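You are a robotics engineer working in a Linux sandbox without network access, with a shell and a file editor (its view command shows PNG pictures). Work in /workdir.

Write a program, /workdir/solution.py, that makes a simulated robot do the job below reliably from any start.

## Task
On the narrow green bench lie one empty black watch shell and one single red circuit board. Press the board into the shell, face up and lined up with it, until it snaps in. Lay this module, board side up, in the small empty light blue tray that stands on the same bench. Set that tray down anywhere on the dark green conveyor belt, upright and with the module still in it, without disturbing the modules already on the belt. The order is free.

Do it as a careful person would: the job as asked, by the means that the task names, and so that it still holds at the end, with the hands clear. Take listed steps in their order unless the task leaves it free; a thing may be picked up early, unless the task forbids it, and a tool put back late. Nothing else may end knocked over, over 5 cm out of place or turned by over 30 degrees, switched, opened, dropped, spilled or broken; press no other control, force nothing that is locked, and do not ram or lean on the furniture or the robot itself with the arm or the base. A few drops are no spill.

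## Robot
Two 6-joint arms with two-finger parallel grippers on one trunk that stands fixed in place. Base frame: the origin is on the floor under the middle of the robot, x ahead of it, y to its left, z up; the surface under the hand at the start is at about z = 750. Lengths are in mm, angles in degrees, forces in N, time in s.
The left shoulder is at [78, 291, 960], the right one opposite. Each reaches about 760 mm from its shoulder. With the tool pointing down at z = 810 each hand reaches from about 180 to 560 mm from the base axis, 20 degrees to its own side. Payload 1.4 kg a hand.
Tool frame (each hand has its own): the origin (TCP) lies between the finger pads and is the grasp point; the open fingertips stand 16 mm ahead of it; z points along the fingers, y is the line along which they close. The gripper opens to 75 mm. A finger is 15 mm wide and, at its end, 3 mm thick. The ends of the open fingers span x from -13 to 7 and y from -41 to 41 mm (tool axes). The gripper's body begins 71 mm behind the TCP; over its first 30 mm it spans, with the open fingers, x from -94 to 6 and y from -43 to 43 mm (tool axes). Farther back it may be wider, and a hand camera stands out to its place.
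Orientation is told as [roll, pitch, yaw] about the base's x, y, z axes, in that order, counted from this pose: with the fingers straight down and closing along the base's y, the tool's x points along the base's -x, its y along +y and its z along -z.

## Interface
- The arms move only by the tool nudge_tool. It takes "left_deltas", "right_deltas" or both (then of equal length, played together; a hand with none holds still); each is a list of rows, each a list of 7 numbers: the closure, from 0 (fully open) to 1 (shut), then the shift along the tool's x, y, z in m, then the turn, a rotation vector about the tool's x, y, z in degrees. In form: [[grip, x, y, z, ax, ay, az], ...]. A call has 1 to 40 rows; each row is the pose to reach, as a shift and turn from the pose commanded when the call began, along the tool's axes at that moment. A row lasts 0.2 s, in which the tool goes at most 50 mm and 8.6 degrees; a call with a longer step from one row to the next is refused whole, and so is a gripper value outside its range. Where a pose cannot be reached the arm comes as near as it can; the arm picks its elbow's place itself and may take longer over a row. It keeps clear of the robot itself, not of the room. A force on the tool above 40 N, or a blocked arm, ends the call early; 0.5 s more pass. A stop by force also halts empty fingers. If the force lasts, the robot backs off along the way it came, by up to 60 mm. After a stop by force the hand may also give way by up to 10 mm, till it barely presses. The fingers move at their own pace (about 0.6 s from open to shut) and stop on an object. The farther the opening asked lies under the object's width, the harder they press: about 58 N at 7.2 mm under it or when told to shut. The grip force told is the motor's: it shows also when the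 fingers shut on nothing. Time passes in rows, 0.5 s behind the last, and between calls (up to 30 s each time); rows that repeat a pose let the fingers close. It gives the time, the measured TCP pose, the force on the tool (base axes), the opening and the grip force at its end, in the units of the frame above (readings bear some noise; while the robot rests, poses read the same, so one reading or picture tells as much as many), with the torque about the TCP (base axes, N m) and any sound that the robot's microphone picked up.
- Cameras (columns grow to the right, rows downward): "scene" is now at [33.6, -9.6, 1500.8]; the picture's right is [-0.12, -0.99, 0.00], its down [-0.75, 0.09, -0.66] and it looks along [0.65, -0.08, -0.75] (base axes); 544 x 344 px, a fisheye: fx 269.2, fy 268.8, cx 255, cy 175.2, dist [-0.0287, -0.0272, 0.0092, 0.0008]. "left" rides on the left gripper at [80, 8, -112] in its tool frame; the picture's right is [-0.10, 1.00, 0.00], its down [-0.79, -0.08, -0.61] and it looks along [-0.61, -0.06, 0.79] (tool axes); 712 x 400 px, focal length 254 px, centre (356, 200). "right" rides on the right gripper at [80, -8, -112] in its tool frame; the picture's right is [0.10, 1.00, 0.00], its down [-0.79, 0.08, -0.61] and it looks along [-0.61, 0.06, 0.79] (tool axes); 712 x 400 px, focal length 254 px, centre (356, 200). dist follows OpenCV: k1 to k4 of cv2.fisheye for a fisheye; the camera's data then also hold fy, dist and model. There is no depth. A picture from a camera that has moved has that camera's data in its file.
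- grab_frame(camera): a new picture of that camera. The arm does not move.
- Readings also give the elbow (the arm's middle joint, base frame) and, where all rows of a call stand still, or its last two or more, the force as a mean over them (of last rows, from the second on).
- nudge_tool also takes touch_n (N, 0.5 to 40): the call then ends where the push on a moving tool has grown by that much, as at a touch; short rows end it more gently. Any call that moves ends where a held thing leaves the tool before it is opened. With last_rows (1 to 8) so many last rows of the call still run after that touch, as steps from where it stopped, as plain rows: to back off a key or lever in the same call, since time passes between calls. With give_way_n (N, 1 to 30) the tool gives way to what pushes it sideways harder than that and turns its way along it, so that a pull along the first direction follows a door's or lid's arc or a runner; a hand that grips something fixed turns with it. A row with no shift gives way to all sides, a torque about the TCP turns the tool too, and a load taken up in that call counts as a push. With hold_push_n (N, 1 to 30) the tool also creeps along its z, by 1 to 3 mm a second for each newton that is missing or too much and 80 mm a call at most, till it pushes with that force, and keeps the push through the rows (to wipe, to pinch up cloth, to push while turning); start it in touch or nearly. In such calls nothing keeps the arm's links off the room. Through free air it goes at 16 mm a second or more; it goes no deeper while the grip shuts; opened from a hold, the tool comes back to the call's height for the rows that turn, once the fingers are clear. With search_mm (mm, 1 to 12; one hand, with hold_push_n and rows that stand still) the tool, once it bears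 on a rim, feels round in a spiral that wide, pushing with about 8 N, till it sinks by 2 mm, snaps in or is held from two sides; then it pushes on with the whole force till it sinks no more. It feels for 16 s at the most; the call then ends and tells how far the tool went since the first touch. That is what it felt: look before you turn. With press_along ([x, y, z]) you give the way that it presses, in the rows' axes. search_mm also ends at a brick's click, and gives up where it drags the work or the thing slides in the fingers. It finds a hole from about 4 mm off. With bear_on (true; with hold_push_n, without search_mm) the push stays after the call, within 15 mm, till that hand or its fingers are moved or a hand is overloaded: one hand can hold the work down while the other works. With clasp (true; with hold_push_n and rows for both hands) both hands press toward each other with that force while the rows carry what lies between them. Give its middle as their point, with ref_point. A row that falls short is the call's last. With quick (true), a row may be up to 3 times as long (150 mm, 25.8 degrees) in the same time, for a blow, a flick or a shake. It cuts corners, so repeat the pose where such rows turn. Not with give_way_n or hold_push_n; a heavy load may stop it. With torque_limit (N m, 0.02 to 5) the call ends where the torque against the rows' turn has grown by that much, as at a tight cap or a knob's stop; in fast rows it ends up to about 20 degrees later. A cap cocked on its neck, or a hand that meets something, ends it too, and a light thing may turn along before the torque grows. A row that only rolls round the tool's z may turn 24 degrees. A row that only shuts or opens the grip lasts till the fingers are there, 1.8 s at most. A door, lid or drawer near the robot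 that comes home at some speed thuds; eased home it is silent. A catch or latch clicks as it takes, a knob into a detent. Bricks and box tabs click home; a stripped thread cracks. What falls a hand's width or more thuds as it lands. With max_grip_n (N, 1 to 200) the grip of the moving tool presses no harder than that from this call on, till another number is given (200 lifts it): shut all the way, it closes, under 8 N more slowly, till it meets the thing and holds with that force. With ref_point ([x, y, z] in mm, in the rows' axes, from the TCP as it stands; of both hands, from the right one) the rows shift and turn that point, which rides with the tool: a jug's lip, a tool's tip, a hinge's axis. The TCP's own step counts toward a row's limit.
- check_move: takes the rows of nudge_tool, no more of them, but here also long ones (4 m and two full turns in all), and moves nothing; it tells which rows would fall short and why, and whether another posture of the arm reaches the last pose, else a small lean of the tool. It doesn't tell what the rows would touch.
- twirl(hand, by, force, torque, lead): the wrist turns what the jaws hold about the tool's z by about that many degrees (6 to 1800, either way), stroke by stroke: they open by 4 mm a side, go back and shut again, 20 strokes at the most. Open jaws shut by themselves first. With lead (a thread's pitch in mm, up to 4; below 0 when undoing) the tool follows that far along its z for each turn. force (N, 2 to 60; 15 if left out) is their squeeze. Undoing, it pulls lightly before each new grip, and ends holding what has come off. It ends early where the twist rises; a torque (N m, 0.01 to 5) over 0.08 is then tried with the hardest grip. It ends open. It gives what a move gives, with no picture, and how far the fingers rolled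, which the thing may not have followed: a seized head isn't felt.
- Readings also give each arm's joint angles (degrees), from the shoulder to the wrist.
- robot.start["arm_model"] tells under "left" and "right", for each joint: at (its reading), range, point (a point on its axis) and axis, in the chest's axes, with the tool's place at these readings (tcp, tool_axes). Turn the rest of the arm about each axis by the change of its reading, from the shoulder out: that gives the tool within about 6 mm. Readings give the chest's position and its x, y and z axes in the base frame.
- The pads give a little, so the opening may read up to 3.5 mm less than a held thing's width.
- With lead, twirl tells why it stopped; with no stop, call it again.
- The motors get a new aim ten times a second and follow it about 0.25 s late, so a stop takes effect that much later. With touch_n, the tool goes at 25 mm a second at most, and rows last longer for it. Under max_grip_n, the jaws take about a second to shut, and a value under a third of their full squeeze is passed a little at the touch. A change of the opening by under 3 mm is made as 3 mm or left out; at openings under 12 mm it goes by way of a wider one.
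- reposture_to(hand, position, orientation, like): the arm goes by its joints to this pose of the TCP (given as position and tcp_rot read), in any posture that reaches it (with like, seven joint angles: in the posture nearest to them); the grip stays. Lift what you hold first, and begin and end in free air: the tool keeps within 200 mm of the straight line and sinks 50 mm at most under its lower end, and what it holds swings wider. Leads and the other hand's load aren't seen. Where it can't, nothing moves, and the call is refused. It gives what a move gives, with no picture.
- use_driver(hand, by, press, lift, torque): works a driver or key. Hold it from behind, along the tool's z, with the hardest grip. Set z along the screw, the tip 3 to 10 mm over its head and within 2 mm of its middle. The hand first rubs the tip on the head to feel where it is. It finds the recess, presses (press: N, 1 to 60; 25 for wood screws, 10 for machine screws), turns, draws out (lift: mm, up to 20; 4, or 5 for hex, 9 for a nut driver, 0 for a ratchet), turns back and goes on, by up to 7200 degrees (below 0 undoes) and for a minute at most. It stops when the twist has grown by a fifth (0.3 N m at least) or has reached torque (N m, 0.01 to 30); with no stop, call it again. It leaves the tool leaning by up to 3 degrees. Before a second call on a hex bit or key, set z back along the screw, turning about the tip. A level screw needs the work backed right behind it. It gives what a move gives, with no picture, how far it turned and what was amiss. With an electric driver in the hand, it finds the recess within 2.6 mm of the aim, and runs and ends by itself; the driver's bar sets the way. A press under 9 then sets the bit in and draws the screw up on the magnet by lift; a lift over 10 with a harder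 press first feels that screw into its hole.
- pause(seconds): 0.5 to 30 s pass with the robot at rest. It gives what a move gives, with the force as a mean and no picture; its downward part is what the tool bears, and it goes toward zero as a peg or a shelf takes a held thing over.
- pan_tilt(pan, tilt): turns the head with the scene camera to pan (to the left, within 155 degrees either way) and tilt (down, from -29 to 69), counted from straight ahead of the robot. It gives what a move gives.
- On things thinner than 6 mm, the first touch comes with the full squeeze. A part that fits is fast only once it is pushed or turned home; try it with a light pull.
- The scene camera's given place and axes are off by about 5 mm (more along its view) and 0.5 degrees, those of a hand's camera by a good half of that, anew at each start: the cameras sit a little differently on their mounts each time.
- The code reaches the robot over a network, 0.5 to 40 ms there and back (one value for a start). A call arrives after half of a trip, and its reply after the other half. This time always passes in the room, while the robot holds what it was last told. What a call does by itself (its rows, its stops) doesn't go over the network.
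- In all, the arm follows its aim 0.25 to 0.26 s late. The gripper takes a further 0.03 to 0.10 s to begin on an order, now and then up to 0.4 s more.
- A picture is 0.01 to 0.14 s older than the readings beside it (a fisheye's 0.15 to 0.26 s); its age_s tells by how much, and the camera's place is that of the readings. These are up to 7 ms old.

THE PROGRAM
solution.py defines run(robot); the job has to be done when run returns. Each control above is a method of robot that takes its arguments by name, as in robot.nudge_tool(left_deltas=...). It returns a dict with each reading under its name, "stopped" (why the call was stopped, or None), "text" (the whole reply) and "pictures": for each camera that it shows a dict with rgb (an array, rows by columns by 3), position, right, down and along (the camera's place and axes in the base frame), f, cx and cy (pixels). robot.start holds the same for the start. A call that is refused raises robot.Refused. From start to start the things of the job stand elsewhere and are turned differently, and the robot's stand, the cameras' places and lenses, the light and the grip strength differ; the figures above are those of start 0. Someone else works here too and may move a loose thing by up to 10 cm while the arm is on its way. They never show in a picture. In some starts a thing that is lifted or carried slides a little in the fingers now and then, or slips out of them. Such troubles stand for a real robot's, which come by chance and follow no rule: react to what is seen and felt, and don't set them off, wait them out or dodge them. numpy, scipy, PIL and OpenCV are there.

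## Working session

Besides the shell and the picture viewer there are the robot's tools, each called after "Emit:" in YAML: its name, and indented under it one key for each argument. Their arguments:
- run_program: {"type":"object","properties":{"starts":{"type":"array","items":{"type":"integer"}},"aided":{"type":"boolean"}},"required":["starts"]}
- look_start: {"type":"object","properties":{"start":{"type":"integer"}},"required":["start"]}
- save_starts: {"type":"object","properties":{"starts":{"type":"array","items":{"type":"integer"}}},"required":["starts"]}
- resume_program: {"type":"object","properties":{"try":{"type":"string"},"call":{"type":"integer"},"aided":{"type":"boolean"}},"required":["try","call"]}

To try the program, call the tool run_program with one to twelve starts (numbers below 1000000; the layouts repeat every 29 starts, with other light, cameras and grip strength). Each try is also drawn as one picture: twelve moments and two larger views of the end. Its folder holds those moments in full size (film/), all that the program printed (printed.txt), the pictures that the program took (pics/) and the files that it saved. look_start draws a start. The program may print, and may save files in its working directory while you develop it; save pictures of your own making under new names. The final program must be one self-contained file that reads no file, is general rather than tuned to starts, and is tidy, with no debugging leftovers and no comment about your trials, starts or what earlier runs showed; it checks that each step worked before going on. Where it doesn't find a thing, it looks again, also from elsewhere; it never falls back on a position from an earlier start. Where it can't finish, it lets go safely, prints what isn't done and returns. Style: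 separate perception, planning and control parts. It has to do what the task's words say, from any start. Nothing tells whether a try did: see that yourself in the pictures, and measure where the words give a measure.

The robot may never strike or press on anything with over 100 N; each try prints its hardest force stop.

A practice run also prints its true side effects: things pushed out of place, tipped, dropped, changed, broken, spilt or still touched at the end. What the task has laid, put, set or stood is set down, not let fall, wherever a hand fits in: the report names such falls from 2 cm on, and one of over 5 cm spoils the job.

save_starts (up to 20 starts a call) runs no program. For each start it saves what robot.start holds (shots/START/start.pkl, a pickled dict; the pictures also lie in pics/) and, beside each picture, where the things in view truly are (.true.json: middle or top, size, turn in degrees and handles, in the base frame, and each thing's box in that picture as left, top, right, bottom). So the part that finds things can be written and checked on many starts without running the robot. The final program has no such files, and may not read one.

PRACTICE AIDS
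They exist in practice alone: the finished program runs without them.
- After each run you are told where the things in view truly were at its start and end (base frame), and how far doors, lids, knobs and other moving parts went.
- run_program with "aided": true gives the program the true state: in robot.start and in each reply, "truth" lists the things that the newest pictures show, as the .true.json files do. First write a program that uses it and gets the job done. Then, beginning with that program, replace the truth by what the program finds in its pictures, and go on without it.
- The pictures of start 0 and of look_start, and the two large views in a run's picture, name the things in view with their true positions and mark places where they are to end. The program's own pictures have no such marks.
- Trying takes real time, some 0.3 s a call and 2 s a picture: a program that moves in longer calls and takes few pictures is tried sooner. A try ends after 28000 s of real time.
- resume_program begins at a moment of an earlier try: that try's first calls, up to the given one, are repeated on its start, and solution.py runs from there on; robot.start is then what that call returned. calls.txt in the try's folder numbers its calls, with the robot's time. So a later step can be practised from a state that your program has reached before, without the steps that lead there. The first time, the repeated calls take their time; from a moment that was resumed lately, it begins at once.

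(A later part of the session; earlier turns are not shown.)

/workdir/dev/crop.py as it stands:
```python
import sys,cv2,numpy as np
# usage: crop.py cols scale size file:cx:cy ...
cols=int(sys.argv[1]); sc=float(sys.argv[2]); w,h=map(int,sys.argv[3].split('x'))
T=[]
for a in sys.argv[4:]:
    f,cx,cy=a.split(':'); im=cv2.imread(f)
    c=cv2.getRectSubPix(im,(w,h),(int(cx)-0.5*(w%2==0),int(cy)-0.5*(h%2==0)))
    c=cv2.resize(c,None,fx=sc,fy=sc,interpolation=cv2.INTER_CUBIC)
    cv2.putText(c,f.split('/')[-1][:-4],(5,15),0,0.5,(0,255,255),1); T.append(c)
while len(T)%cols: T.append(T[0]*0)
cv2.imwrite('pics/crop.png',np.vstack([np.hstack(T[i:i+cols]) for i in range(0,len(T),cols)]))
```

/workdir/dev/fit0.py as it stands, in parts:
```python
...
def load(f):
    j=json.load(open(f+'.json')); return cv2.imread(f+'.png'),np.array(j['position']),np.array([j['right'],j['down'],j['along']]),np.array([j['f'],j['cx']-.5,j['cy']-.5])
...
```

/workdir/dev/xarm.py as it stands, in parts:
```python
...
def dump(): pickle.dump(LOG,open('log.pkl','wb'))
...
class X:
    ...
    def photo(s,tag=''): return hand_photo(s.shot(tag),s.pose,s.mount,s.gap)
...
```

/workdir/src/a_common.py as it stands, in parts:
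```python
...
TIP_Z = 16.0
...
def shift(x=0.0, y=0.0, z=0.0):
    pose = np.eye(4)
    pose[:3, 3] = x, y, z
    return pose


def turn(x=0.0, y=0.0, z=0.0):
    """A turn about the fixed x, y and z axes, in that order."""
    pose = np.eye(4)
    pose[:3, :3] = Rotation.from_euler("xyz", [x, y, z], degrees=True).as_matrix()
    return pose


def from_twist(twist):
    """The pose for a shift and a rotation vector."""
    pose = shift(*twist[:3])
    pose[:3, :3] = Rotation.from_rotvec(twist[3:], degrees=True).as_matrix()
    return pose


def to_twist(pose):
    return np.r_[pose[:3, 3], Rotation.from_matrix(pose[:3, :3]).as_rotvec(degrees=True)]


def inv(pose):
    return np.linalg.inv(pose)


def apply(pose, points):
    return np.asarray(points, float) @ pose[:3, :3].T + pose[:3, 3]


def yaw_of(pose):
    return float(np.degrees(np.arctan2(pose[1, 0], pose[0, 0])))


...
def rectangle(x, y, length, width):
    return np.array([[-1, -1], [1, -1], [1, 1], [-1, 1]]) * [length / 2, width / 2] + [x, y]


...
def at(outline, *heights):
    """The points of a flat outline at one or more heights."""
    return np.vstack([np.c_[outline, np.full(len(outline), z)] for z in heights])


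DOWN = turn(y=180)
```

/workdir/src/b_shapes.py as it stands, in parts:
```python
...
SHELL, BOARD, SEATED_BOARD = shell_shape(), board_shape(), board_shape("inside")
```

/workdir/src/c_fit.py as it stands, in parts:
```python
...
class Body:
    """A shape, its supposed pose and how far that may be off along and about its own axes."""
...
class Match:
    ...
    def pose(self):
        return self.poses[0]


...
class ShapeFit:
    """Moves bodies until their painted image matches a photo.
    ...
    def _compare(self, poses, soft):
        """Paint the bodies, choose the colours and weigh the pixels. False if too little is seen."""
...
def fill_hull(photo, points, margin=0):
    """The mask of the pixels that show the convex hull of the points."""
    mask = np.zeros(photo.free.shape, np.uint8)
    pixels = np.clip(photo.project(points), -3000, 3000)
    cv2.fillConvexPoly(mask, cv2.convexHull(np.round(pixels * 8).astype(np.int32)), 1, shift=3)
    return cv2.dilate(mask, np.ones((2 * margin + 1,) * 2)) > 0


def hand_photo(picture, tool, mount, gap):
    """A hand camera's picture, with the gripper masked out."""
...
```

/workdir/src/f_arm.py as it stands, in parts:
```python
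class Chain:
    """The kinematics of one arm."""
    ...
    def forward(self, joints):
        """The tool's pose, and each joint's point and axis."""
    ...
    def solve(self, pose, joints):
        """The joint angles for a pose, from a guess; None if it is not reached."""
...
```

View /workdir/pics/crop.png

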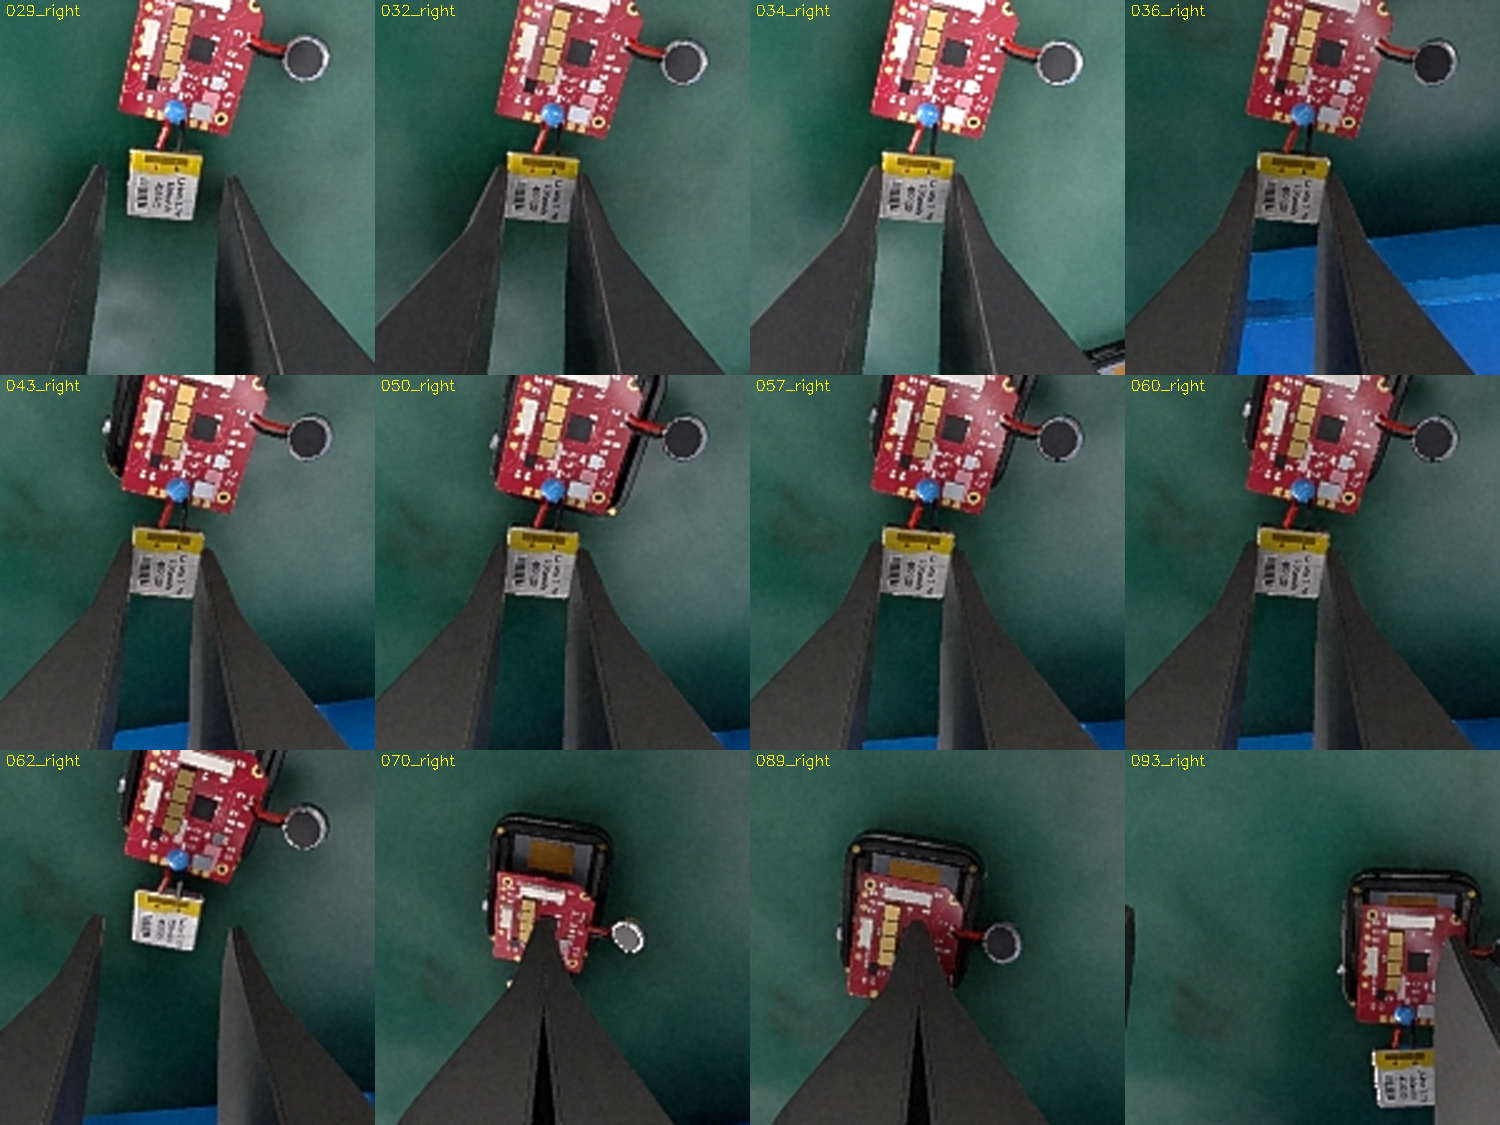

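```bash
cd /workdir
cat > dev/e2.py <<'E'
def job(robot):
    A=X(robot,'right'); ch=Chain(robot.start['arm_model']['right'],np.array(robot.start['chest position']))
    print(robot.start['arm_model']['right'])
    rng=np.random.default_rng(0)
    def qof(T): return ch.solve(T,np.array(A.r['right_joint angles'])[ch.MOVING])
    def play(Ts,**kw):
        rows=[[0.,*map(float,np.r_[d[:3]/1000,d[3:]])] for T in Ts for d in [to_twist(inv(A.aim)@T)]]
        A.r=robot.nudge_tool(right_deltas=rows,**kw); A.aim=Ts[-1]
    def rep(tag,T=None):
        T=A.aim if T is None else T
        print(tag,'dq',qof(T)-qof(A.pose),'dp',A.pose[:3,3]-T[:3,3],'F',A.r['right_force'],A.r['t'])
    for pos,yaw in (([340,-80,790],10),([400,-170,790],90)):
        A.r=robot.reposture_to(hand='right',position=pos,orientation=[0,0,yaw]); print(A.r['text'])
        T0=A.aim=shift(*pos)@turn(z=yaw)@DOWN; rep('repost'); q0=qof(T0); print('q',q0,'per 10mm down',qof(shift(z=-10)@T0)-q0)
        for name,n,h in (('fast',1,15),('mid',3,15),('slow',8,15),('short',2,8)):
            for k in range(6):
                T=shift(*rng.uniform(-2,2,2),rng.uniform(-4,4))@T0@turn(*rng.uniform(-.5,.5,3))
                up=shift(z=h)@T; side=ch.forward(qof(up)+np.array([1,0,0,0,1.5,1.5]))[0]@inv(ch.forward(qof(up))[0])@up
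                play([side,side,up]+[shift(z=h*(1-i/n))@T for i in range(1,n+1)]); rep(name)
        for k in range(8):
            play([shift(z=-1.5)@A.aim]); rep('step')
        for k in range(6):
            T=shift(*rng.uniform(-2,2,2),rng.uniform(-4,4))@T0; q=qof(T); C=inv(ch.forward(q)[0])@T
            amp=np.array([.5,1.2,.7,.9,.8,.7])*1.5
            play([ch.forward(q+amp*(-1)**i*(1-i/12))[0]@C for i in range(13)]); rep('dither')
        A.r=robot.pause(seconds=3); rep('pause')
E
cat src/a_common.py src/b_shapes.py src/c_fit.py src/f_arm.py dev/xarm.py dev/e2.py > solution.py
```

```text
(no output)
```

Emit:
run_program:
  starts: [10]

```text
start 10: the program crashed; ended at 0 s after 0 calls; force stops 0; side effects: none; picture: runs/009_start10/film.png
truly, at the start (base frame, mm): wet-glued watch module middle [329.0, -41.0, 755.0], turned 40.0 degrees; small light blue tray top [377.0, 95.0, 754.0], turned 154.0 degrees; small light blue tray middle [377.0, 95.0, 774.0], turned 154.0 degrees; green conveyor belt middle [716.0, 0.0, 711.0], turned 90.0 degrees; wet-glued red circuit board middle [412.0, -127.0, 754.0], turned 90.0 degrees; red circuit board middle [324.0, -386.0, 792.0], turned 118.0 degrees; red circuit board middle [293.0, -378.0, 779.0], turned 26.0 degrees; red circuit board middle [285.0, -389.0, 786.0], turned 68.0 degrees; red circuit board middle [382.0, -396.0, 782.0], turned 158.0 degrees; red circuit board middle [360.0, -397.0, 786.0], turned 84.0 degrees; red circuit board middle [399.0, -413.0, 801.0], turned 38.0 degrees; red circuit board middle [279.0, -404.0, 794.0], turned -158.0 degrees; red circuit board middle [305.0, -420.0, 789.0], turned 23.0 degrees; red circuit board middle [387.0, -418.0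, 785.0], turned -24.0 degrees; red circuit board middle [303.0, -426.0, 786.0], turned -60.0 degrees; red circuit board middle [302.0, -412.0, 783.0], turned -45.0 degrees
truly, at the end (base frame, mm): wet-glued watch module middle [329.0, -41.0, 755.0], turned 40.0 degrees; small light blue tray top [377.0, 95.0, 754.0], turned 154.0 degrees; small light blue tray middle [377.0, 95.0, 774.0], turned 154.0 degrees; green conveyor belt middle [716.0, 0.0, 711.0], turned 90.0 degrees; wet-glued red circuit board middle [412.0, -127.0, 754.0], turned 90.0 degrees; red circuit board middle [324.0, -386.0, 792.0], turned 118.0 degrees; red circuit board middle [293.0, -378.0, 779.0], turned 26.0 degrees; red circuit board middle [285.0, -389.0, 786.0], turned 68.0 degrees; red circuit board middle [382.0, -396.0, 782.0], turned 158.0 degrees; red circuit board middle [360.0, -397.0, 786.0], turned 84.0 degrees; red circuit board middle [399.0, -413.0, 801.0], turned 38.0 degrees; red circuit board middle [279.0, -404.0, 794.0], turned -158.0 degrees; red circuit board middle [305.0, -420.0, 789.0], turned 23.0 degrees; red circuit board middle [387.0, -418.0, 785.0], turned -24.0 degrees; red circuit board middle [303.0, -426.0, 786.0], turned -60.0 degrees; red circuit board middle [302.0, -412.0, 783.0], turned -45.0 degrees
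Traceback (most recent call last):
KeyError: 'run'
```

```bash
cd /workdir; cat $(ls -d runs/* | tail -1)/printed.txt | cut -c1-900
```

```text
Traceback (most recent call last):
KeyError: 'run'
```

```bash
cd /workdir; cat >> dev/xarm.py <<'E'
def run(robot):
    try: job(robot)
    finally: dump()
E
cat src/a_common.py src/b_shapes.py src/c_fit.py src/f_arm.py dev/xarm.py dev/e2.py > solution.py
```

```text
(no output)
```

Emit:
run_program:
  starts: [10]
  aided: true

```text
start 10: the program ran to its end; ended at 147 s after 80 calls; force stops 0; side effects: none; picture: runs/010_start10/film.png
truly, at the start (base frame, mm): wet-glued watch module middle [329.0, -41.0, 755.0], turned 40.0 degrees; small light blue tray top [377.0, 95.0, 754.0], turned 154.0 degrees; small light blue tray middle [377.0, 95.0, 774.0], turned 154.0 degrees; green conveyor belt middle [716.0, 0.0, 711.0], turned 90.0 degrees; wet-glued red circuit board middle [412.0, -127.0, 754.0], turned 90.0 degrees; red circuit board middle [324.0, -386.0, 792.0], turned 118.0 degrees; red circuit board middle [293.0, -378.0, 779.0], turned 26.0 degrees; red circuit board middle [285.0, -389.0, 786.0], turned 68.0 degrees; red circuit board middle [382.0, -396.0, 782.0], turned 158.0 degrees; red circuit board middle [360.0, -397.0, 786.0], turned 84.0 degrees; red circuit board middle [399.0, -413.0, 801.0], turned 38.0 degrees; red circuit board middle [279.0, -404.0, 794.0], turned -158.0 degrees; red circuit board middle [305.0, -420.0, 789.0], turned 23.0 degrees; red circuit board middle [387.0, -418.0, 785.0], turned -24.0 degrees; red circuit board middle [303.0, -426.0, 786.0], turned -60.0 degrees; red circuit board middle [302.0, -412.0, 783.0], turned -45.0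 degrees
truly, at the end (base frame, mm): wet-glued watch module middle [329.0, -41.0, 755.0], turned 40.0 degrees; small light blue tray top [377.0, 95.0, 754.0], turned 154.0 degrees; small light blue tray middle [377.0, 95.0, 774.0], turned 154.0 degrees; green conveyor belt middle [716.0, 0.0, 711.0], turned 90.0 degrees; wet-glued red circuit board middle [412.0, -127.0, 754.0], turned 90.0 degrees; fitted red circuit board middle [601.0, -208.0, 758.0], turned 125.0 degrees; black watch module middle [603.0, -223.0, 751.0], turned 125.0 degrees; red circuit board middle [382.0, -396.0, 782.0], turned 158.0 degrees; red circuit board middle [360.0, -397.0, 786.0], turned 84.0 degrees; red circuit board middle [442.0, -410.0, 782.0], turned 144.0 degrees; red circuit board middle [399.0, -413.0, 801.0], turned 38.0 degrees; red circuit board middle [387.0, -418.0, 785.0], turned -24.0 degrees; red circuit board middle [483.0, -429.0, 790.0], turned 45.0 degrees; red circuit board middle [456.0, -435.0, 781.0], turned -132.0 degrees; red circuit board middle [482.0, -425.0, 797.0], turned 30.0 degrees; red circuit board middle [404.0, -440.0, 802.0], turned -41.0 degrees
w dq [-0.14  0.8   0.13 -0.06 -0.25  0.05] dp [2.73 1.58 5.42] F [0.4, 0.3, 2.1] 96.2
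slow dq [-0.23  0.64  0.3  -0.26 -0.23 -0.22] dp [2.07 2.05 5.09] F [-1.2, 0.3, 1.8] 98.9
slow dq [-0.1   0.56  0.38 -0.45 -0.27 -0.07] dp [2.18 0.95 4.98] F [-0.8, -0.1, 2.2] 101.6
slow dq [-0.19  0.37  0.75 -0.62 -0.28 -0.39] dp [2.72 1.98 5.12] F [-0.3, 0.2, 1.6] 104.4
slow dq [-0.13  0.46  0.65 -0.5  -0.31 -0.2 ] dp [3.07 1.54 5.31] F [0.3, 0.2, 1.6] 107.1
slow dq [-0.14  0.63  0.27 -0.33 -0.17 -0.24] dp [1.75 1.43 4.87] F [-0.4, -0.1, 0.3] 109.9
short dq [-0.15  0.57  0.26 -0.52 -0.03 -0.16] dp [0.72 1.39 4.49] F [-0.5, 0.2, 1.9] 111.4
short dq [-0.15  0.16 -0.08  0.03 -0.28 -0.3 ] dp [-0.18  0.2   0.86] F [2.3, 1.0, -0.2] 113.0
short dq [-0.13  0.4   0.1  -0.2  -0.28 -0.16] dp [0.84 0.5  2.99] F [0.4, 2.0, 0.8] 114.5
short dq [-0.11  0.79  0.01 -0.3  -0.17  0.02] dp [1.02 0.72 4.97] F [-2.1, -0.9, 0.7] 116.1
short dq [-0.25  0.53  0.55 -0.42 -0.37 -0.22] dp [2.91 2.15 5.42] F [-0.7, 0.6, 2.7] 117.6
short dq [-0.32  0.49  0.21 -0.42 -0.3  -0.19] dp [0.51 1.67 3.98] F [-1.3, -0.2, 1.6] 119.1
step dq [-0.26  0.47  0.36 -0.55 -0.3  -0.23] dp [1.01 1.47 4.38] F [-1.1, 0.2, 1.3] 119.9
step dq [-0.27  0.58  0.44 -0.65 -0.34 -0.25] dp [1.41 1.67 5.38] F [-1.0, 0.0, 1.4] 120.6
step dq [-0.28  0.44  0.42 -0.48 -0.34 -0.25] dp [1.51 1.77 4.38] F [-0.7, 0.1, 1.3] 121.4
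step dq [-0.23  0.59  0.3  -0.3  -0.35 -0.2 ] dp [2.11 1.67 4.88] F [0.3, 1.4, 1.2] 122.1
step dq [-0.21  0.46  0.38 -0.33 -0.3  -0.18] dp [2.11 1.67 4.28] F [-1.7, 0.5, 1.1] 122.8
step dq [-0.25  0.54  0.39 -0.34 -0.35 -0.22] dp [2.31 1.97 4.88] F [-0.4, -0.2, 2.8] 123.6
step dq [-0.24  0.6   0.38 -0.38 -0.35 -0.21] dp [2.31 1.87 5.18] F [-0.8, 0.0, 1.4] 124.3
step dq [-0.22  0.51  0.31 -0.32 -0.3  -0.19] dp [1.91 1.67 4.38] F [-0.4, 1.0, 1.5] 125.1
dither dq [ 0.1   0.03 -0.18 -0.03  0.09  0.21] dp [-0.83 -0.95 -0.48] F [0.4, 0.1, 0.0] 128.2
dither dq [ 0.09 -0.09 -0.35 -0.1   0.05  0.09] dp [-2.5  -1.78 -1.63] F [-2.5, -1.0, -1.5] 131.3
dither dq [-0.08  0.23 -0.05 -0.1  -0.05 -0.08] dp [-0.21  0.34  1.29] F [-0.5, 0.2, 0.5] 134.5
dither dq [-0.01 -0.24  0.02 -0.01  0.    0.09] dp [-0.51 -0.2  -1.34] F [2.3, 0.9, -0.8] 137.6
dither dq [ 0.03 -0.02  0.07 -0.49  0.01 -0.07] dp [-1.46 -0.95  0.28] F [-2.2, -0.5, 0.7] 140.8
dither dq [-0.01 -0.01 -0.08 -0.04 -0.04 -0.01] dp [-0.64 -0.4  -0.29] F [-0.7, -1.7, 0.3] 143.9
pause dq [-0.04  0.04 -0.15  0.06 -0.09 -0.04] dp [-0.54 -0.3  -0.19] F [-1.6, -0.2, 0.2] 147.5
```

```bash
cd /workdir; cat $(ls -d runs/* | tail -1)/printed.txt | cut -c1-900
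```

```text
{'at': [20.03, 19.13, 0.0, 88.0, 72.88, 89.57, 20.08], 'range': [[-148.0, 173.0], [-88.0, 118.0], [0.0, 0.0], [2.0, 175.0], [-88.0, 88.0], [2.0, 178.0], [-118.0, 118.0]], 'point': [[60.0, -300.0, -40.9], [78.8, -293.1, 0.0], [78.8, -293.1, 0.0], [160.1, -263.5, 249.4], [396.6, -177.2, 234.6], [433.7, -163.7, 160.6], [396.5, -177.0, 125.3]], 'axis': [[0.0, 0.0, 1.0], [-0.3425, 0.9395, 0.0], [0.0, 0.0, 0.0], [-0.3425, 0.9395, 0.0], [-0.3425, 0.9395, 0.0], [-0.9395, -0.3425, 0.0002], [-0.0028, 0.0069, -1.0]], 'slides': [False, False, False, False, False, False, False], 'tcp': [352.2, -176.1, -5.6], 'tool_axes': [[-1.0, 0.0008, 0.0028], [0.0008, 1.0, 0.0069], [-0.0028, 0.0069, -1.0]]}
t: 1.0
left_position: [311.6, 112.2, 954.3]
left_tcp_rot: [0.1, 0.7, -0.1]
left_force: [2.1, -1.7, 0.8]
left_ft_torque: [-0.01, 0.01, 0.02]
left_finger_gap: 74.9
left_grasp_force: 0.2
left_joint angles: [32.3, 18.0, 0.0, 89.6, 73.1, 89.7, 32.2]
left_elbow: [146.2, 246.1, 1210.9]
right_position: [340.1, -80.3, 788.6]
right_tcp_rot: [0.0, 0.4, 9.9]
right_force: [-1.0, -1.1, -0.4]
right_ft_torque: [0.02, 0.01, -0.01]
right_finger_gap: 74.9
right_grasp_force: 0.1
right_joint angles: [35.0, 38.7, 0.0, 98.0, 43.6, 89.8, 25.1]
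right_elbow: [211.9, -194.2, 1166.0]
chest position: [0.0, -0.0, 959.8]
chest axes: [[1.0, 0.0, 0.0], [0.0, 1.0, 0.0], [0.0, 0.0, 1.0]]
head pan, tilt: [1.2, 65.8]
repost dq [ 0.12 -0.46  0.35 -0.25  0.17  0.03] dp [ 0.1 -0.3 -1.4] F [-1.0, -1.1, -0.4] 1.0
q [35.15 38.26 98.35 43.39 90.   25.15] per 10mm down [ 0.    1.21  0.57 -1.78  0.   -0.  ]
fast dq [-0.2   0.71  0.54 -0.37 -0.28 -0.09] dp [3.05 2.72 5.97] F [-1.5, -0.6, 1.1] 2.3
fast dq [-0.39  0.62  0.6  -0.29 -0.18 -0.38] dp [2.37 4.38 5.65] F [-2.0, 0.4, 2.4] 3.7
fast dq [-0.3   0.43  0.44 -0.28 -0.3  -0.16] dp [1.77 2.57 3.96] F [0.1, 1.1, 1.7] 5.0
fast dq [-0.29  0.81  0.44 -0.14 -0.39 -0.13] dp [3.4  3.31 6.07] F [-0.4, 0.0, 2.5] 6.3
fast dq [-0.23  0.96  0.28 -0.1  -0.35 -0.18] dp [3.04 2.87 6.52] F [-0.5, 1.0, 1.9] 7.7
fast dq [-0.19  0.99  0.16 -0.08 -0.14 -0.08] dp [2.45 2.74 6.32] F [0.0, 0.1, 2.7] 9.0
mid dq [-0.17  0.54  0.59 -0.27 -0.23 -0.14] dp [3.16 2.84 5.13] F [-0.2, -0.7, 1.2] 10.8
mid dq [-0.25  0.84  0.32 -0.06 -0.32 -0.42] dp [3.02 3.25 5.87] F [-1.4, 0.0, 2.2] 12.5
mid dq [-0.2   0.62  0.31 -0.21 -0.52 -0.24] dp [2.46 1.67 4.6 ] F [-0.8, 0.5, 1.7] 14.3
mid dq [-0.2   0.56  0.25 -0.02 -0.26 -0.25] dp [2.26 2.4  4.  ] F [1.3, 1.9, 1.6] 16.0
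mid dq [-0.3   0.61  0.58 -0.48 -0.36 -0.23] dp [2.38 2.91 5.57] F [-1.5, -0.9, 1.9] 17.8
mid dq [-0.16  0.66  0.22 -0.23 -0.09 -0.04] dp [1.5  2.03 4.68] F [2.0, 1.8, 2.2] 19.5
slow dq [-0.25  0.57  0.64 -0.55 -0.29 -0.26] dp [2.34 2.78 5.6 ] F [-0.3, 0.2, 1.7] 22.2
slow dq [-0.19  0.72  0.35 -0.42 -0.32 -0.21] dp [1.9  1.86 5.54] F [1.0, -0.4, 1.6] 25.0
slow dq [-0.12  0.48  0.37 -0.25 -0.15 -0.09] dp [2.04 1.96 4.11] F [0.1, 1.2, 1.5] 27.7
slow dq [-0.17  0.79  0.09 -0.11 -0.19 -0.11] dp [1.69 1.93 4.98] F [0.6, 1.2, 2.1] 30.5
slow dq [-0.16  0.69  0.28 -0.3  -0.18 -0.13] dp [1.7  1.91 5.08] F [-0.3, 0.8, 1.7] 33.2
slow dq [-0.18  0.61  0.51 -0.53 -0.24 -0.15] dp [2.09 2.11 5.47] F [0.0, 0.5, 1.9] 36.0
short dq [-0.24  0.2   0.17 -0.46 -0.25 -0.33] dp [-0.76  0.67  1.89] F [-0.9, 0.3, 0.3] 37.5
short dq [-0.29  0.26  0.38 -0.25 -0.21 -0.23] dp [0.97 2.35 2.77] F [-2.1, -1.1, 1.5] 39.1
short dq [-0.36  0.04  0.05  0.08 -0.24 -0.12] dp [-0.38  1.78  0.27] F [3.1, 3.1, 1.1] 40.6
short dq [-0.24  0.66  0.21 -0.16 -0.34  0.02] dp [1.85 1.9  4.5 ] F [-4.0, -1.5, 1.6] 42.1
short dq [-0.23  0.7   0.01 -0.11 -0.16 -0.2 ] dp [0.76 1.86 4.19] F [-1.1, -0.8, 1.5] 43.7
short dq [-0.27  0.55  0.1  -0.24 -0.42 -0.12] dp [0.66 1.12 3.58] F [-0.7, 0.2, 2.2] 45.2
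step dq [-0.29  0.68  0.11 -0.38 -0.42 -0.15] dp [0.46 1.22 4.48] F [-1.7, 0.1, 0.9] 46.0
step dq [-0.28  0.63  0.26 -0.47 -0.42 -0.14] dp [0.86 1.42 4.68] F [-0.9, -0.6, 1.2] 46.7
step dq [-0.29  0.72  0.09 -0.17 -0.41 -0.25] dp [1.16 1.82 4.48] F [-0.5, 0.2, 1.9] 47.5
step dq [-0.27  0.56  0.15 -0.17 -0.37 -0.13] dp [1.16 1.72 3.78] F [-0.9, -0.6, 1.3] 48.2
step dq [-0.22  0.69  0.2  -0.34 -0.37 -0.08] dp [1.36 1.42 4.78] F [0.2, -0.4, 1.1] 49.0
step dq [-0.23  0.63  0.25 -0.24 -0.41 -0.09] dp [1.86 1.72 4.48] F [0.4, 0.4, 2.3] 49.7
step dq [-0.24  0.77  0.12 -0.26 -0.41 -0.1 ] dp [1.46 1.52 4.98] F [-1.1, -0.1, 1.2] 50.4
step dq [-0.22  0.76  0.15 -0.37 -0.37 -0.07] dp [1.26 1.32 5.08] F [-0.4, -0.3, 2.0] 51.2
dither dq [ 0.1  -0.   -0.15 -0.2  -0.05  0.2 ] dp [-1.03 -1.84 -0.34] F [-1.4, -1.4, 0.0] 54.3
dither dq [ 0.06  0.14 -0.41  0.1  -0.14 -0.04] dp [-1.09 -1.66 -0.54] F [-1.0, 0.7, 0.6] 57.5
dither dq [ 0.01  0.09 -0.09 -0.09 -0.18 -0.19] dp [-0.24 -0.76  0.27] F [0.3, 0.0, -0.3] 60.6
dither dq [-0.1  -0.03  0.11 -0.25 -0.14  0.  ] dp [-0.51 -0.1   0.28] F [-1.5, -1.3, 0.7] 63.7
dither dq [-0.15  0.15  0.25 -0.43 -0.09 -0.05] dp [-0.28  0.69  1.88] F [-1.2, -1.0, 0.3] 66.9
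dither dq [ 0.14 -0.02 -0.13 -0.02 -0.14  0.14] dp [-0.04 -1.72 -0.54] F [3.0, 1.7, -0.6] 70.0
pause dq [ 0.05 -0.02 -0.16  0.   -0.14  0.15] dp [-0.44 -1.32 -0.64] F [-0.3, -0.6, -0.1] 73.6
t: 74.9
left_position: [311.4, 111.9, 954.2]
left_tcp_rot: [0.1, 0.8, -0.2]
left_force: [0.8, -0.5, 0.6]
left_ft_torque: [0.01, 0.0, 0.0]
left_finger_gap: 74.9
left_grasp_force: 0.1
left_joint angles: [32.4, 18.0, 0.0, 89.6, 73.1, 89.7, 32.2]
left_elbow: [146.2, 246.1, 1210.9]
right_position: [398.7, -169.2, 787.1]
right_tcp_rot: [0.5, 0.4, 90.0]
right_force: [4.0, 3.5, -1.0]
right_ft_torque: [-0.03, 0.03, -0.04]
right_finger_gap: 74.9
right_grasp_force: 0.0
right_joint angles: [27.3, 36.6, 0.0, 102.3, 41.8, 90.1, -62.7]
right_elbow: [218.0, -219.1, 1172.1]
chest position: [0.0, -0.0, 959.8]
chest axes: [[1.0, 0.0, 0.0], [0.0, 1.0, 0.0], [0.0, 0.0, 1.0]]
head pan, tilt: [1.2, 65.8]
repost dq [-0.25 -0.73  0.38 -0.28 -0.13 -0.25] dp [-1.3  0.8 -2.9] F [4.0, 3.5, -1.0] 74.9
q [ 27.09  35.82 102.64  41.54  90.   -62.91] per 10mm down [-0.    1.26  0.56 -1.83 -0.   -0.  ]
fast dq [-0.16  0.83  0.5  -0.11 -0.23 -0.21] dp [4.44 2.79 6.89] F [0.1, 0.8, 2.0] 76.2
fast dq [-0.26  0.59  0.73 -0.37 -0.36 -0.38] dp [4.07 2.96 6.35] F [0.6, 0.6, 1.3] 77.5
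fast dq [-0.19  0.66  0.39  0.2  -0.29 -0.13] dp [4.58 2.85 5.46] F [-0.7, -1.1, 2.8] 78.9
fast dq [-0.23  0.84  0.29 -0.07 -0.18 -0.06] dp [3.36 2.81 6.17] F [0.3, 0.6, 2.4] 80.2
fast dq [-0.17  0.81  0.06  0.35 -0.53 -0.44] dp [3.72 1.56 5.31] F [0.0, 0.7, 2.3] 81.6
fast dq [-0.2   0.72  0.53 -0.33 -0.24 -0.13] dp [3.51 2.44 6.34] F [0.0, 1.2, 2.4] 82.9
mid dq [-0.28  0.65  0.29 -0.09 -0.35 -0.38] dp [2.59 2.34 5.14] F [0.4, 1.1, 2.1] 84.7
mid dq [-0.24  0.45  0.69 -0.44 -0.25 -0.29] dp [3.09 2.59 5.3 ] F [-0.8, 0.5, 2.5] 86.4
mid dq [-0.12  0.59  0.34 -0.24 -0.14 -0.03] dp [2.59 1.75 4.8 ] F [-1.2, 0.6, 1.6] 88.2
mid dq [-0.23  0.5   0.41 -0.3  -0.19 -0.29] dp [2.11 2.21 4.6 ] F [-2.0, -0.1, 1.2] 89.9
mid dq [-0.13  0.72  0.36 -0.22  0.01 -0.17] dp [2.71 2.42 5.55] F [-0.8, 1.9, 2.1] 91.7
mid dq [-0.09  0.7   0.18 -0.17 -0.24  0.1 ] dp [2.41 1.03 5.01] F [0.0, 0.2, 2.4] 93.4
slow dq [-0.14  0.8   0.13 -0.06 -0.25  0.05] dp [2.73 1.58 5.42] F [0.4, 0.3, 2.1] 96.2
slow dq [-0.23  0.64  0.3  -0.26 -0.23 -0.22] dp [2.07 2.05 5.09] F [-1.2, 0.3, 1.8] 98.9
slow dq [-0.1   0.56  0.38 -0.45 -0.27 -0.07] dp [2.18 0.95 4.98] F [-0.8, -0.1, 2.2] 101.6
slow dq [-0.19  0.37  0.75 -0.62 -0.28 -0.39] dp [2.72 1.98 5.12] F [-0.3, 0.2, 1.6] 104.4
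slow dq [-0.13  0.46  0.65 -0.5  -0.31 -0.2 ] dp [3.07 1.54 5.31] F [0.3, 0.2, 1.6] 107.1
slow dq [-0.14  0.63  0.27 -0.33 -0.17 -0.24] dp [1.75 1.43 4.87] F [-0.4, -0.1, 0.3] 109.9
short dq [-0.15  0.57  0.26 -0.52 -0.03 -0.16] dp [0.72 1.39 4.49] F [-0.5, 0.2, 1.9] 111.4
short dq [-0.15  0.16 -0.08  0.03 -0.28 -0.3 ] dp [-0.18  0.2   0.86] F [2.3, 1.0, -0.2] 113.0
short dq [-0.13  0.4   0.1  -0.2  -0.28 -0.16] dp [0.84 0.5  2.99] F [0.4, 2.0, 0.8] 114.5
short dq [-0.11  0.79  0.01 -0.3  -0.17  0.02] dp [1.02 0.72 4.97] F [-2.1, -0.9, 0.7] 116.1
short dq [-0.25  0.53  0.55 -0.42 -0.37 -0.22] dp [2.91 2.15 5.42] F [-0.7, 0.6, 2.7] 117.6
short dq [-0.32  0.49  0.21 -0.42 -0.3  -0.19] dp [0.51 1.67 3.98] F [-1.3, -0.2, 1.6] 119.1
step dq [-0.26  0.47  0.36 -0.55 -0.3  -0.23] dp [1.01 1.47 4.38] F [-1.1, 0.2, 1.3] 119.9
step dq [-0.27  0.58  0.44 -0.65 -0.34 -0.25] dp [1.41 1.67 5.38] F [-1.0, 0.0, 1.4] 120.6
step dq [-0.28  0.44  0.42 -0.48 -0.34 -0.25] dp [1.51 1.77 4.38] F [-0.7, 0.1, 1.3] 121.4
step dq [-0.23  0.59  0.3  -0.3  -0.35 -0.2 ] dp [2.11 1.67 4.88] F [0.3, 1.4, 1.2] 122.1
step dq [-0.21  0.46  0.38 -0.33 -0.3  -0.18] dp [2.11 1.67 4.28] F [-1.7, 0.5, 1.1] 122.8
step dq [-0.25  0.54  0.39 -0.34 -0.35 -0.22] dp [2.31 1.97 4.88] F [-0.4, -0.2, 2.8] 123.6
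step dq [-0.24  0.6   0.38 -0.38 -0.35 -0.21] dp [2.31 1.87 5.18] F [-0.8, 0.0, 1.4] 124.3
step dq [-0.22  0.51  0.31 -0.32 -0.3  -0.19] dp [1.91 1.67 4.38] F [-0.4, 1.0, 1.5] 125.1
dither dq [ 0.1   0.03 -0.18 -0.03  0.09  0.21] dp [-0.83 -0.95 -0.48] F [0.4, 0.1, 0.0] 128.2
dither dq [ 0.09 -0.09 -0.35 -0.1   0.05  0.09] dp [-2.5  -1.78 -1.63] F [-2.5, -1.0, -1.5] 131.3
dither dq [-0.08  0.23 -0.05 -0.1  -0.05 -0.08] dp [-0.21  0.34  1.29] F [-0.5, 0.2, 0.5] 134.5
dither dq [-0.01 -0.24  0.02 -0.01  0.    0.09] dp [-0.51 -0.2  -1.34] F [2.3, 0.9, -0.8] 137.6
dither dq [ 0.03 -0.02  0.07 -0.49  0.01 -0.07] dp [-1.46 -0.95  0.28] F [-2.2, -0.5, 0.7] 140.8
dither dq [-0.01 -0.01 -0.08 -0.04 -0.04 -0.01] dp [-0.64 -0.4  -0.29] F [-0.7, -1.7, 0.3] 143.9
pause dq [-0.04  0.04 -0.15  0.06 -0.09 -0.04] dp [-0.54 -0.3  -0.19] F [-1.6, -0.2, 0.2] 147.5
```

```bash
cd /workdir; python3 dev/crop.py 3 4 125x125 runs/008_start10/pics/036_right.png:385:75 $(for n in 043 050 057 060 062; do echo runs/008_start10/pics/${n}_right.png:372:120; done)
```

```text
(no output)
```

View /workdir/pics/crop.png

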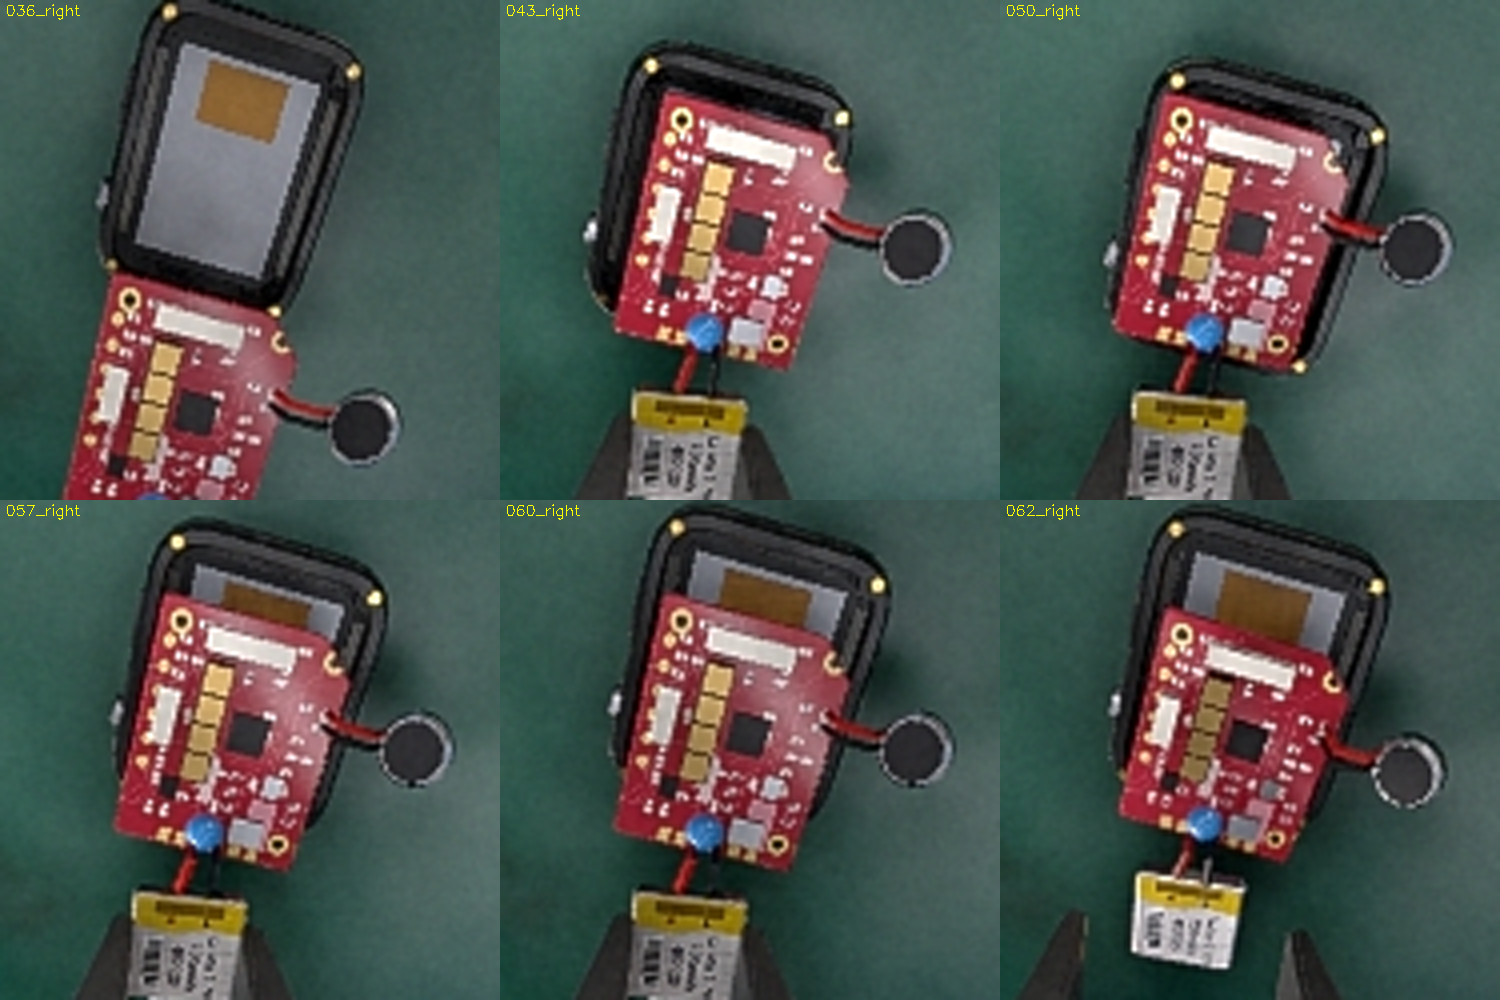

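```bash
cd /workdir; cat > dev/lib.py <<'E'
import sys,glob,pickle,time
sys.path.insert(0,'/workdir')
for f in sorted(glob.glob('/workdir/src/[a-y]_*.py')): exec(compile(open(f).read(),f,'exec'))
np.set_printoptions(precision=2,suppress=True,linewidth=200)
def rpose(r,h): return shift(*r[h+'_position'])@turn(*r[h+'_tcp_rot'])@DOWN
def desc(T): return f'{T[:3,3]} tilt {T[:2,2]*57.3} yaw {yaw_of(T):.1f}'
def render(photo,bodies,poses,sc=4):
    f=ShapeFit(photo,bodies); f._compare(poses,0)
    (x,y),(h,w)=f.corner,f.size
    im=photo.rgb[y:y+h,x:x+w].astype(float); mod=np.zeros((h*w,3)); mod[f.used]=f.basis@f.colours; mod=mod.reshape(h,w,3)
    err=np.where(f.used.reshape(h,w,1),128+2*(im-mod),128)
    o=np.clip(np.hstack([im,mod,err]),0,255).astype('u1')[...,::-1]
    return cv2.resize(o,None,fx=sc,fy=sc,interpolation=cv2.INTER_NEAREST)
def stack(ims,name='/workdir/pics/o.png',cols=1):
    H=max(i.shape[0] for i in ims); W=max(i.shape[1] for i in ims)
    ims=[np.pad(i,((0,H-i.shape[0]),(0,W-i.shape[1]),(0,0))) for i in ims]
    while len(ims)%cols: ims.append(ims[0]*0)
    cv2.imwrite(name,np.vstack([np.hstack(ims[i:i+cols]) for i in range(0,len(ims),cols)]))
E
cat > dev/t1.py <<'E'
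exec(open('/workdir/dev/lib.py').read())
L=pickle.load(open('runs/008_start10/log.pkl','rb'))
ims=[]
G=inv(turn(0.5,-2.2))@shift(32,1.55,-3.3)@turn(z=8.25)@shift(1.25,0,TIP_Z)@DOWN
H=inv(G@from_twist([.15,.2,-6.2,-.3,.3,-.45]))
S=shift(326.07,-42.2,749.2)@turn(z=39.7)
for k,(tag,pic,r,mount) in enumerate(L):
    if tag not in('s','in'): continue
    T=rpose(r,'right'); ph=hand_photo(pic['pictures']['right'],T,mount,r['right_finger_gap'])
    t=time.time()
    m=ShapeFit(ph,[Body(BOARD,T@H,(2,2,2,3,3,3))]).run(); B=m.pose; print('H',to_twist(inv(T@H)@B),m.misfit,time.time()-t)
    for _,pts,_ in BOARD: ph.free&=~fill_hull(ph,apply(B,pts),1)
    ph.free&=~fill_hull(ph,apply(B,at(rectangle(-6,16,8,12),2)),1)
    for doubt in ((5,5,5,4,4,5),(3,3,2,1,1,3)):
        m=ShapeFit(ph,[Body(SHELL,S,doubt)]).run(); print(k,doubt,desc(m.pose),round(m.misfit,2),'rel',to_twist(inv(m.pose)@B))
    S=m.pose
    ims.append(render(ph,[Body(SHELL,S)],[S],3))
stack(ims,cols=2)
E
export OMP_NUM_THREADS=1; python3 dev/t1.py
```

```text
H [-0.02 -0.04  0.09 -0.21 -0.09 -0.  ] 0.633539705686609 0.2622520923614502
10 (5, 5, 5, 4, 4, 5) [326.05 -42.16 748.88] tilt [ 1.69 -0.05] yaw 39.7 0.21 rel [26.16 -0.42 45.56 -1.34 -1.6   0.42]
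10 (3, 3, 2, 1, 1, 3) [326.06 -42.17 748.9 ] tilt [ 1.46 -0.05] yaw 39.7 0.21 rel [26.29 -0.52 45.46 -1.19 -1.43  0.42]
H [-0.01 -0.04  0.07 -0.17 -0.15 -0.06] 0.7238745212126249 0.2574608325958252
11 (5, 5, 5, 4, 4, 5) [328.38 -43.38 747.98] tilt [3.8  1.36] yaw 39.4 0.26 rel [-0.93  1.65 23.4  -0.05 -2.75  0.23]
11 (3, 3, 2, 1, 1, 3) [328.47 -43.42 749.19] tilt [2.53 0.91] yaw 39.5 0.26 rel [-0.4   1.54 22.22  0.41 -1.49  0.1 ]
H [-0.07 -0.1   0.43 -0.66  0.5   0.04] 0.7525898915363178 0.2575192451477051
12 (5, 5, 5, 4, 4, 5) [327.19 -42.93 749.91] tilt [1.82 1.59] yaw 39.6 0.31 rel [ 0.45 -1.87 12.67 -0.43  0.79 -0.11]
12 (3, 3, 2, 1, 1, 3) [327.15 -42.88 749.76] tilt [2.11 1.35] yaw 39.7 0.31 rel [ 0.43 -1.85 12.83 -0.8   0.72 -0.15]
H [ 0.01 -0.04  0.47  0.03  0.93 -0.07] 0.7796339787104097 0.2727363109588623
13 (5, 5, 5, 4, 4, 5) [324.61 -43.69 740.43] tilt [12.53  5.44] yaw 40.0 0.49 rel [ -3.34   0.5   28.32  -8.15 -11.74  -1.95]
13 (3, 3, 2, 1, 1, 3) [325.46 -44.33 746.76] tilt [6.26 3.38] yaw 38.0 0.49 rel [ 0.29  0.18 22.17 -5.73 -5.54 -0.06]
H [ 0.01 -0.05  0.47 -0.12  0.93 -0.09] 0.7118204758308139 0.2337634563446045
14 (5, 5, 5, 4, 4, 5) [324.63 -45.04 749.26] tilt [ 1.39 -0.61] yaw 39.0 0.26 rel [ 5.63  0.31 18.04 -5.96  0.34 -0.8 ]
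14 (3, 3, 2, 1, 1, 3) [324.49 -45.16 749.05] tilt [2.59 0.35] yaw 39.0 0.27 rel [ 5.32  0.33 18.4  -5.96 -1.21 -0.83]
```

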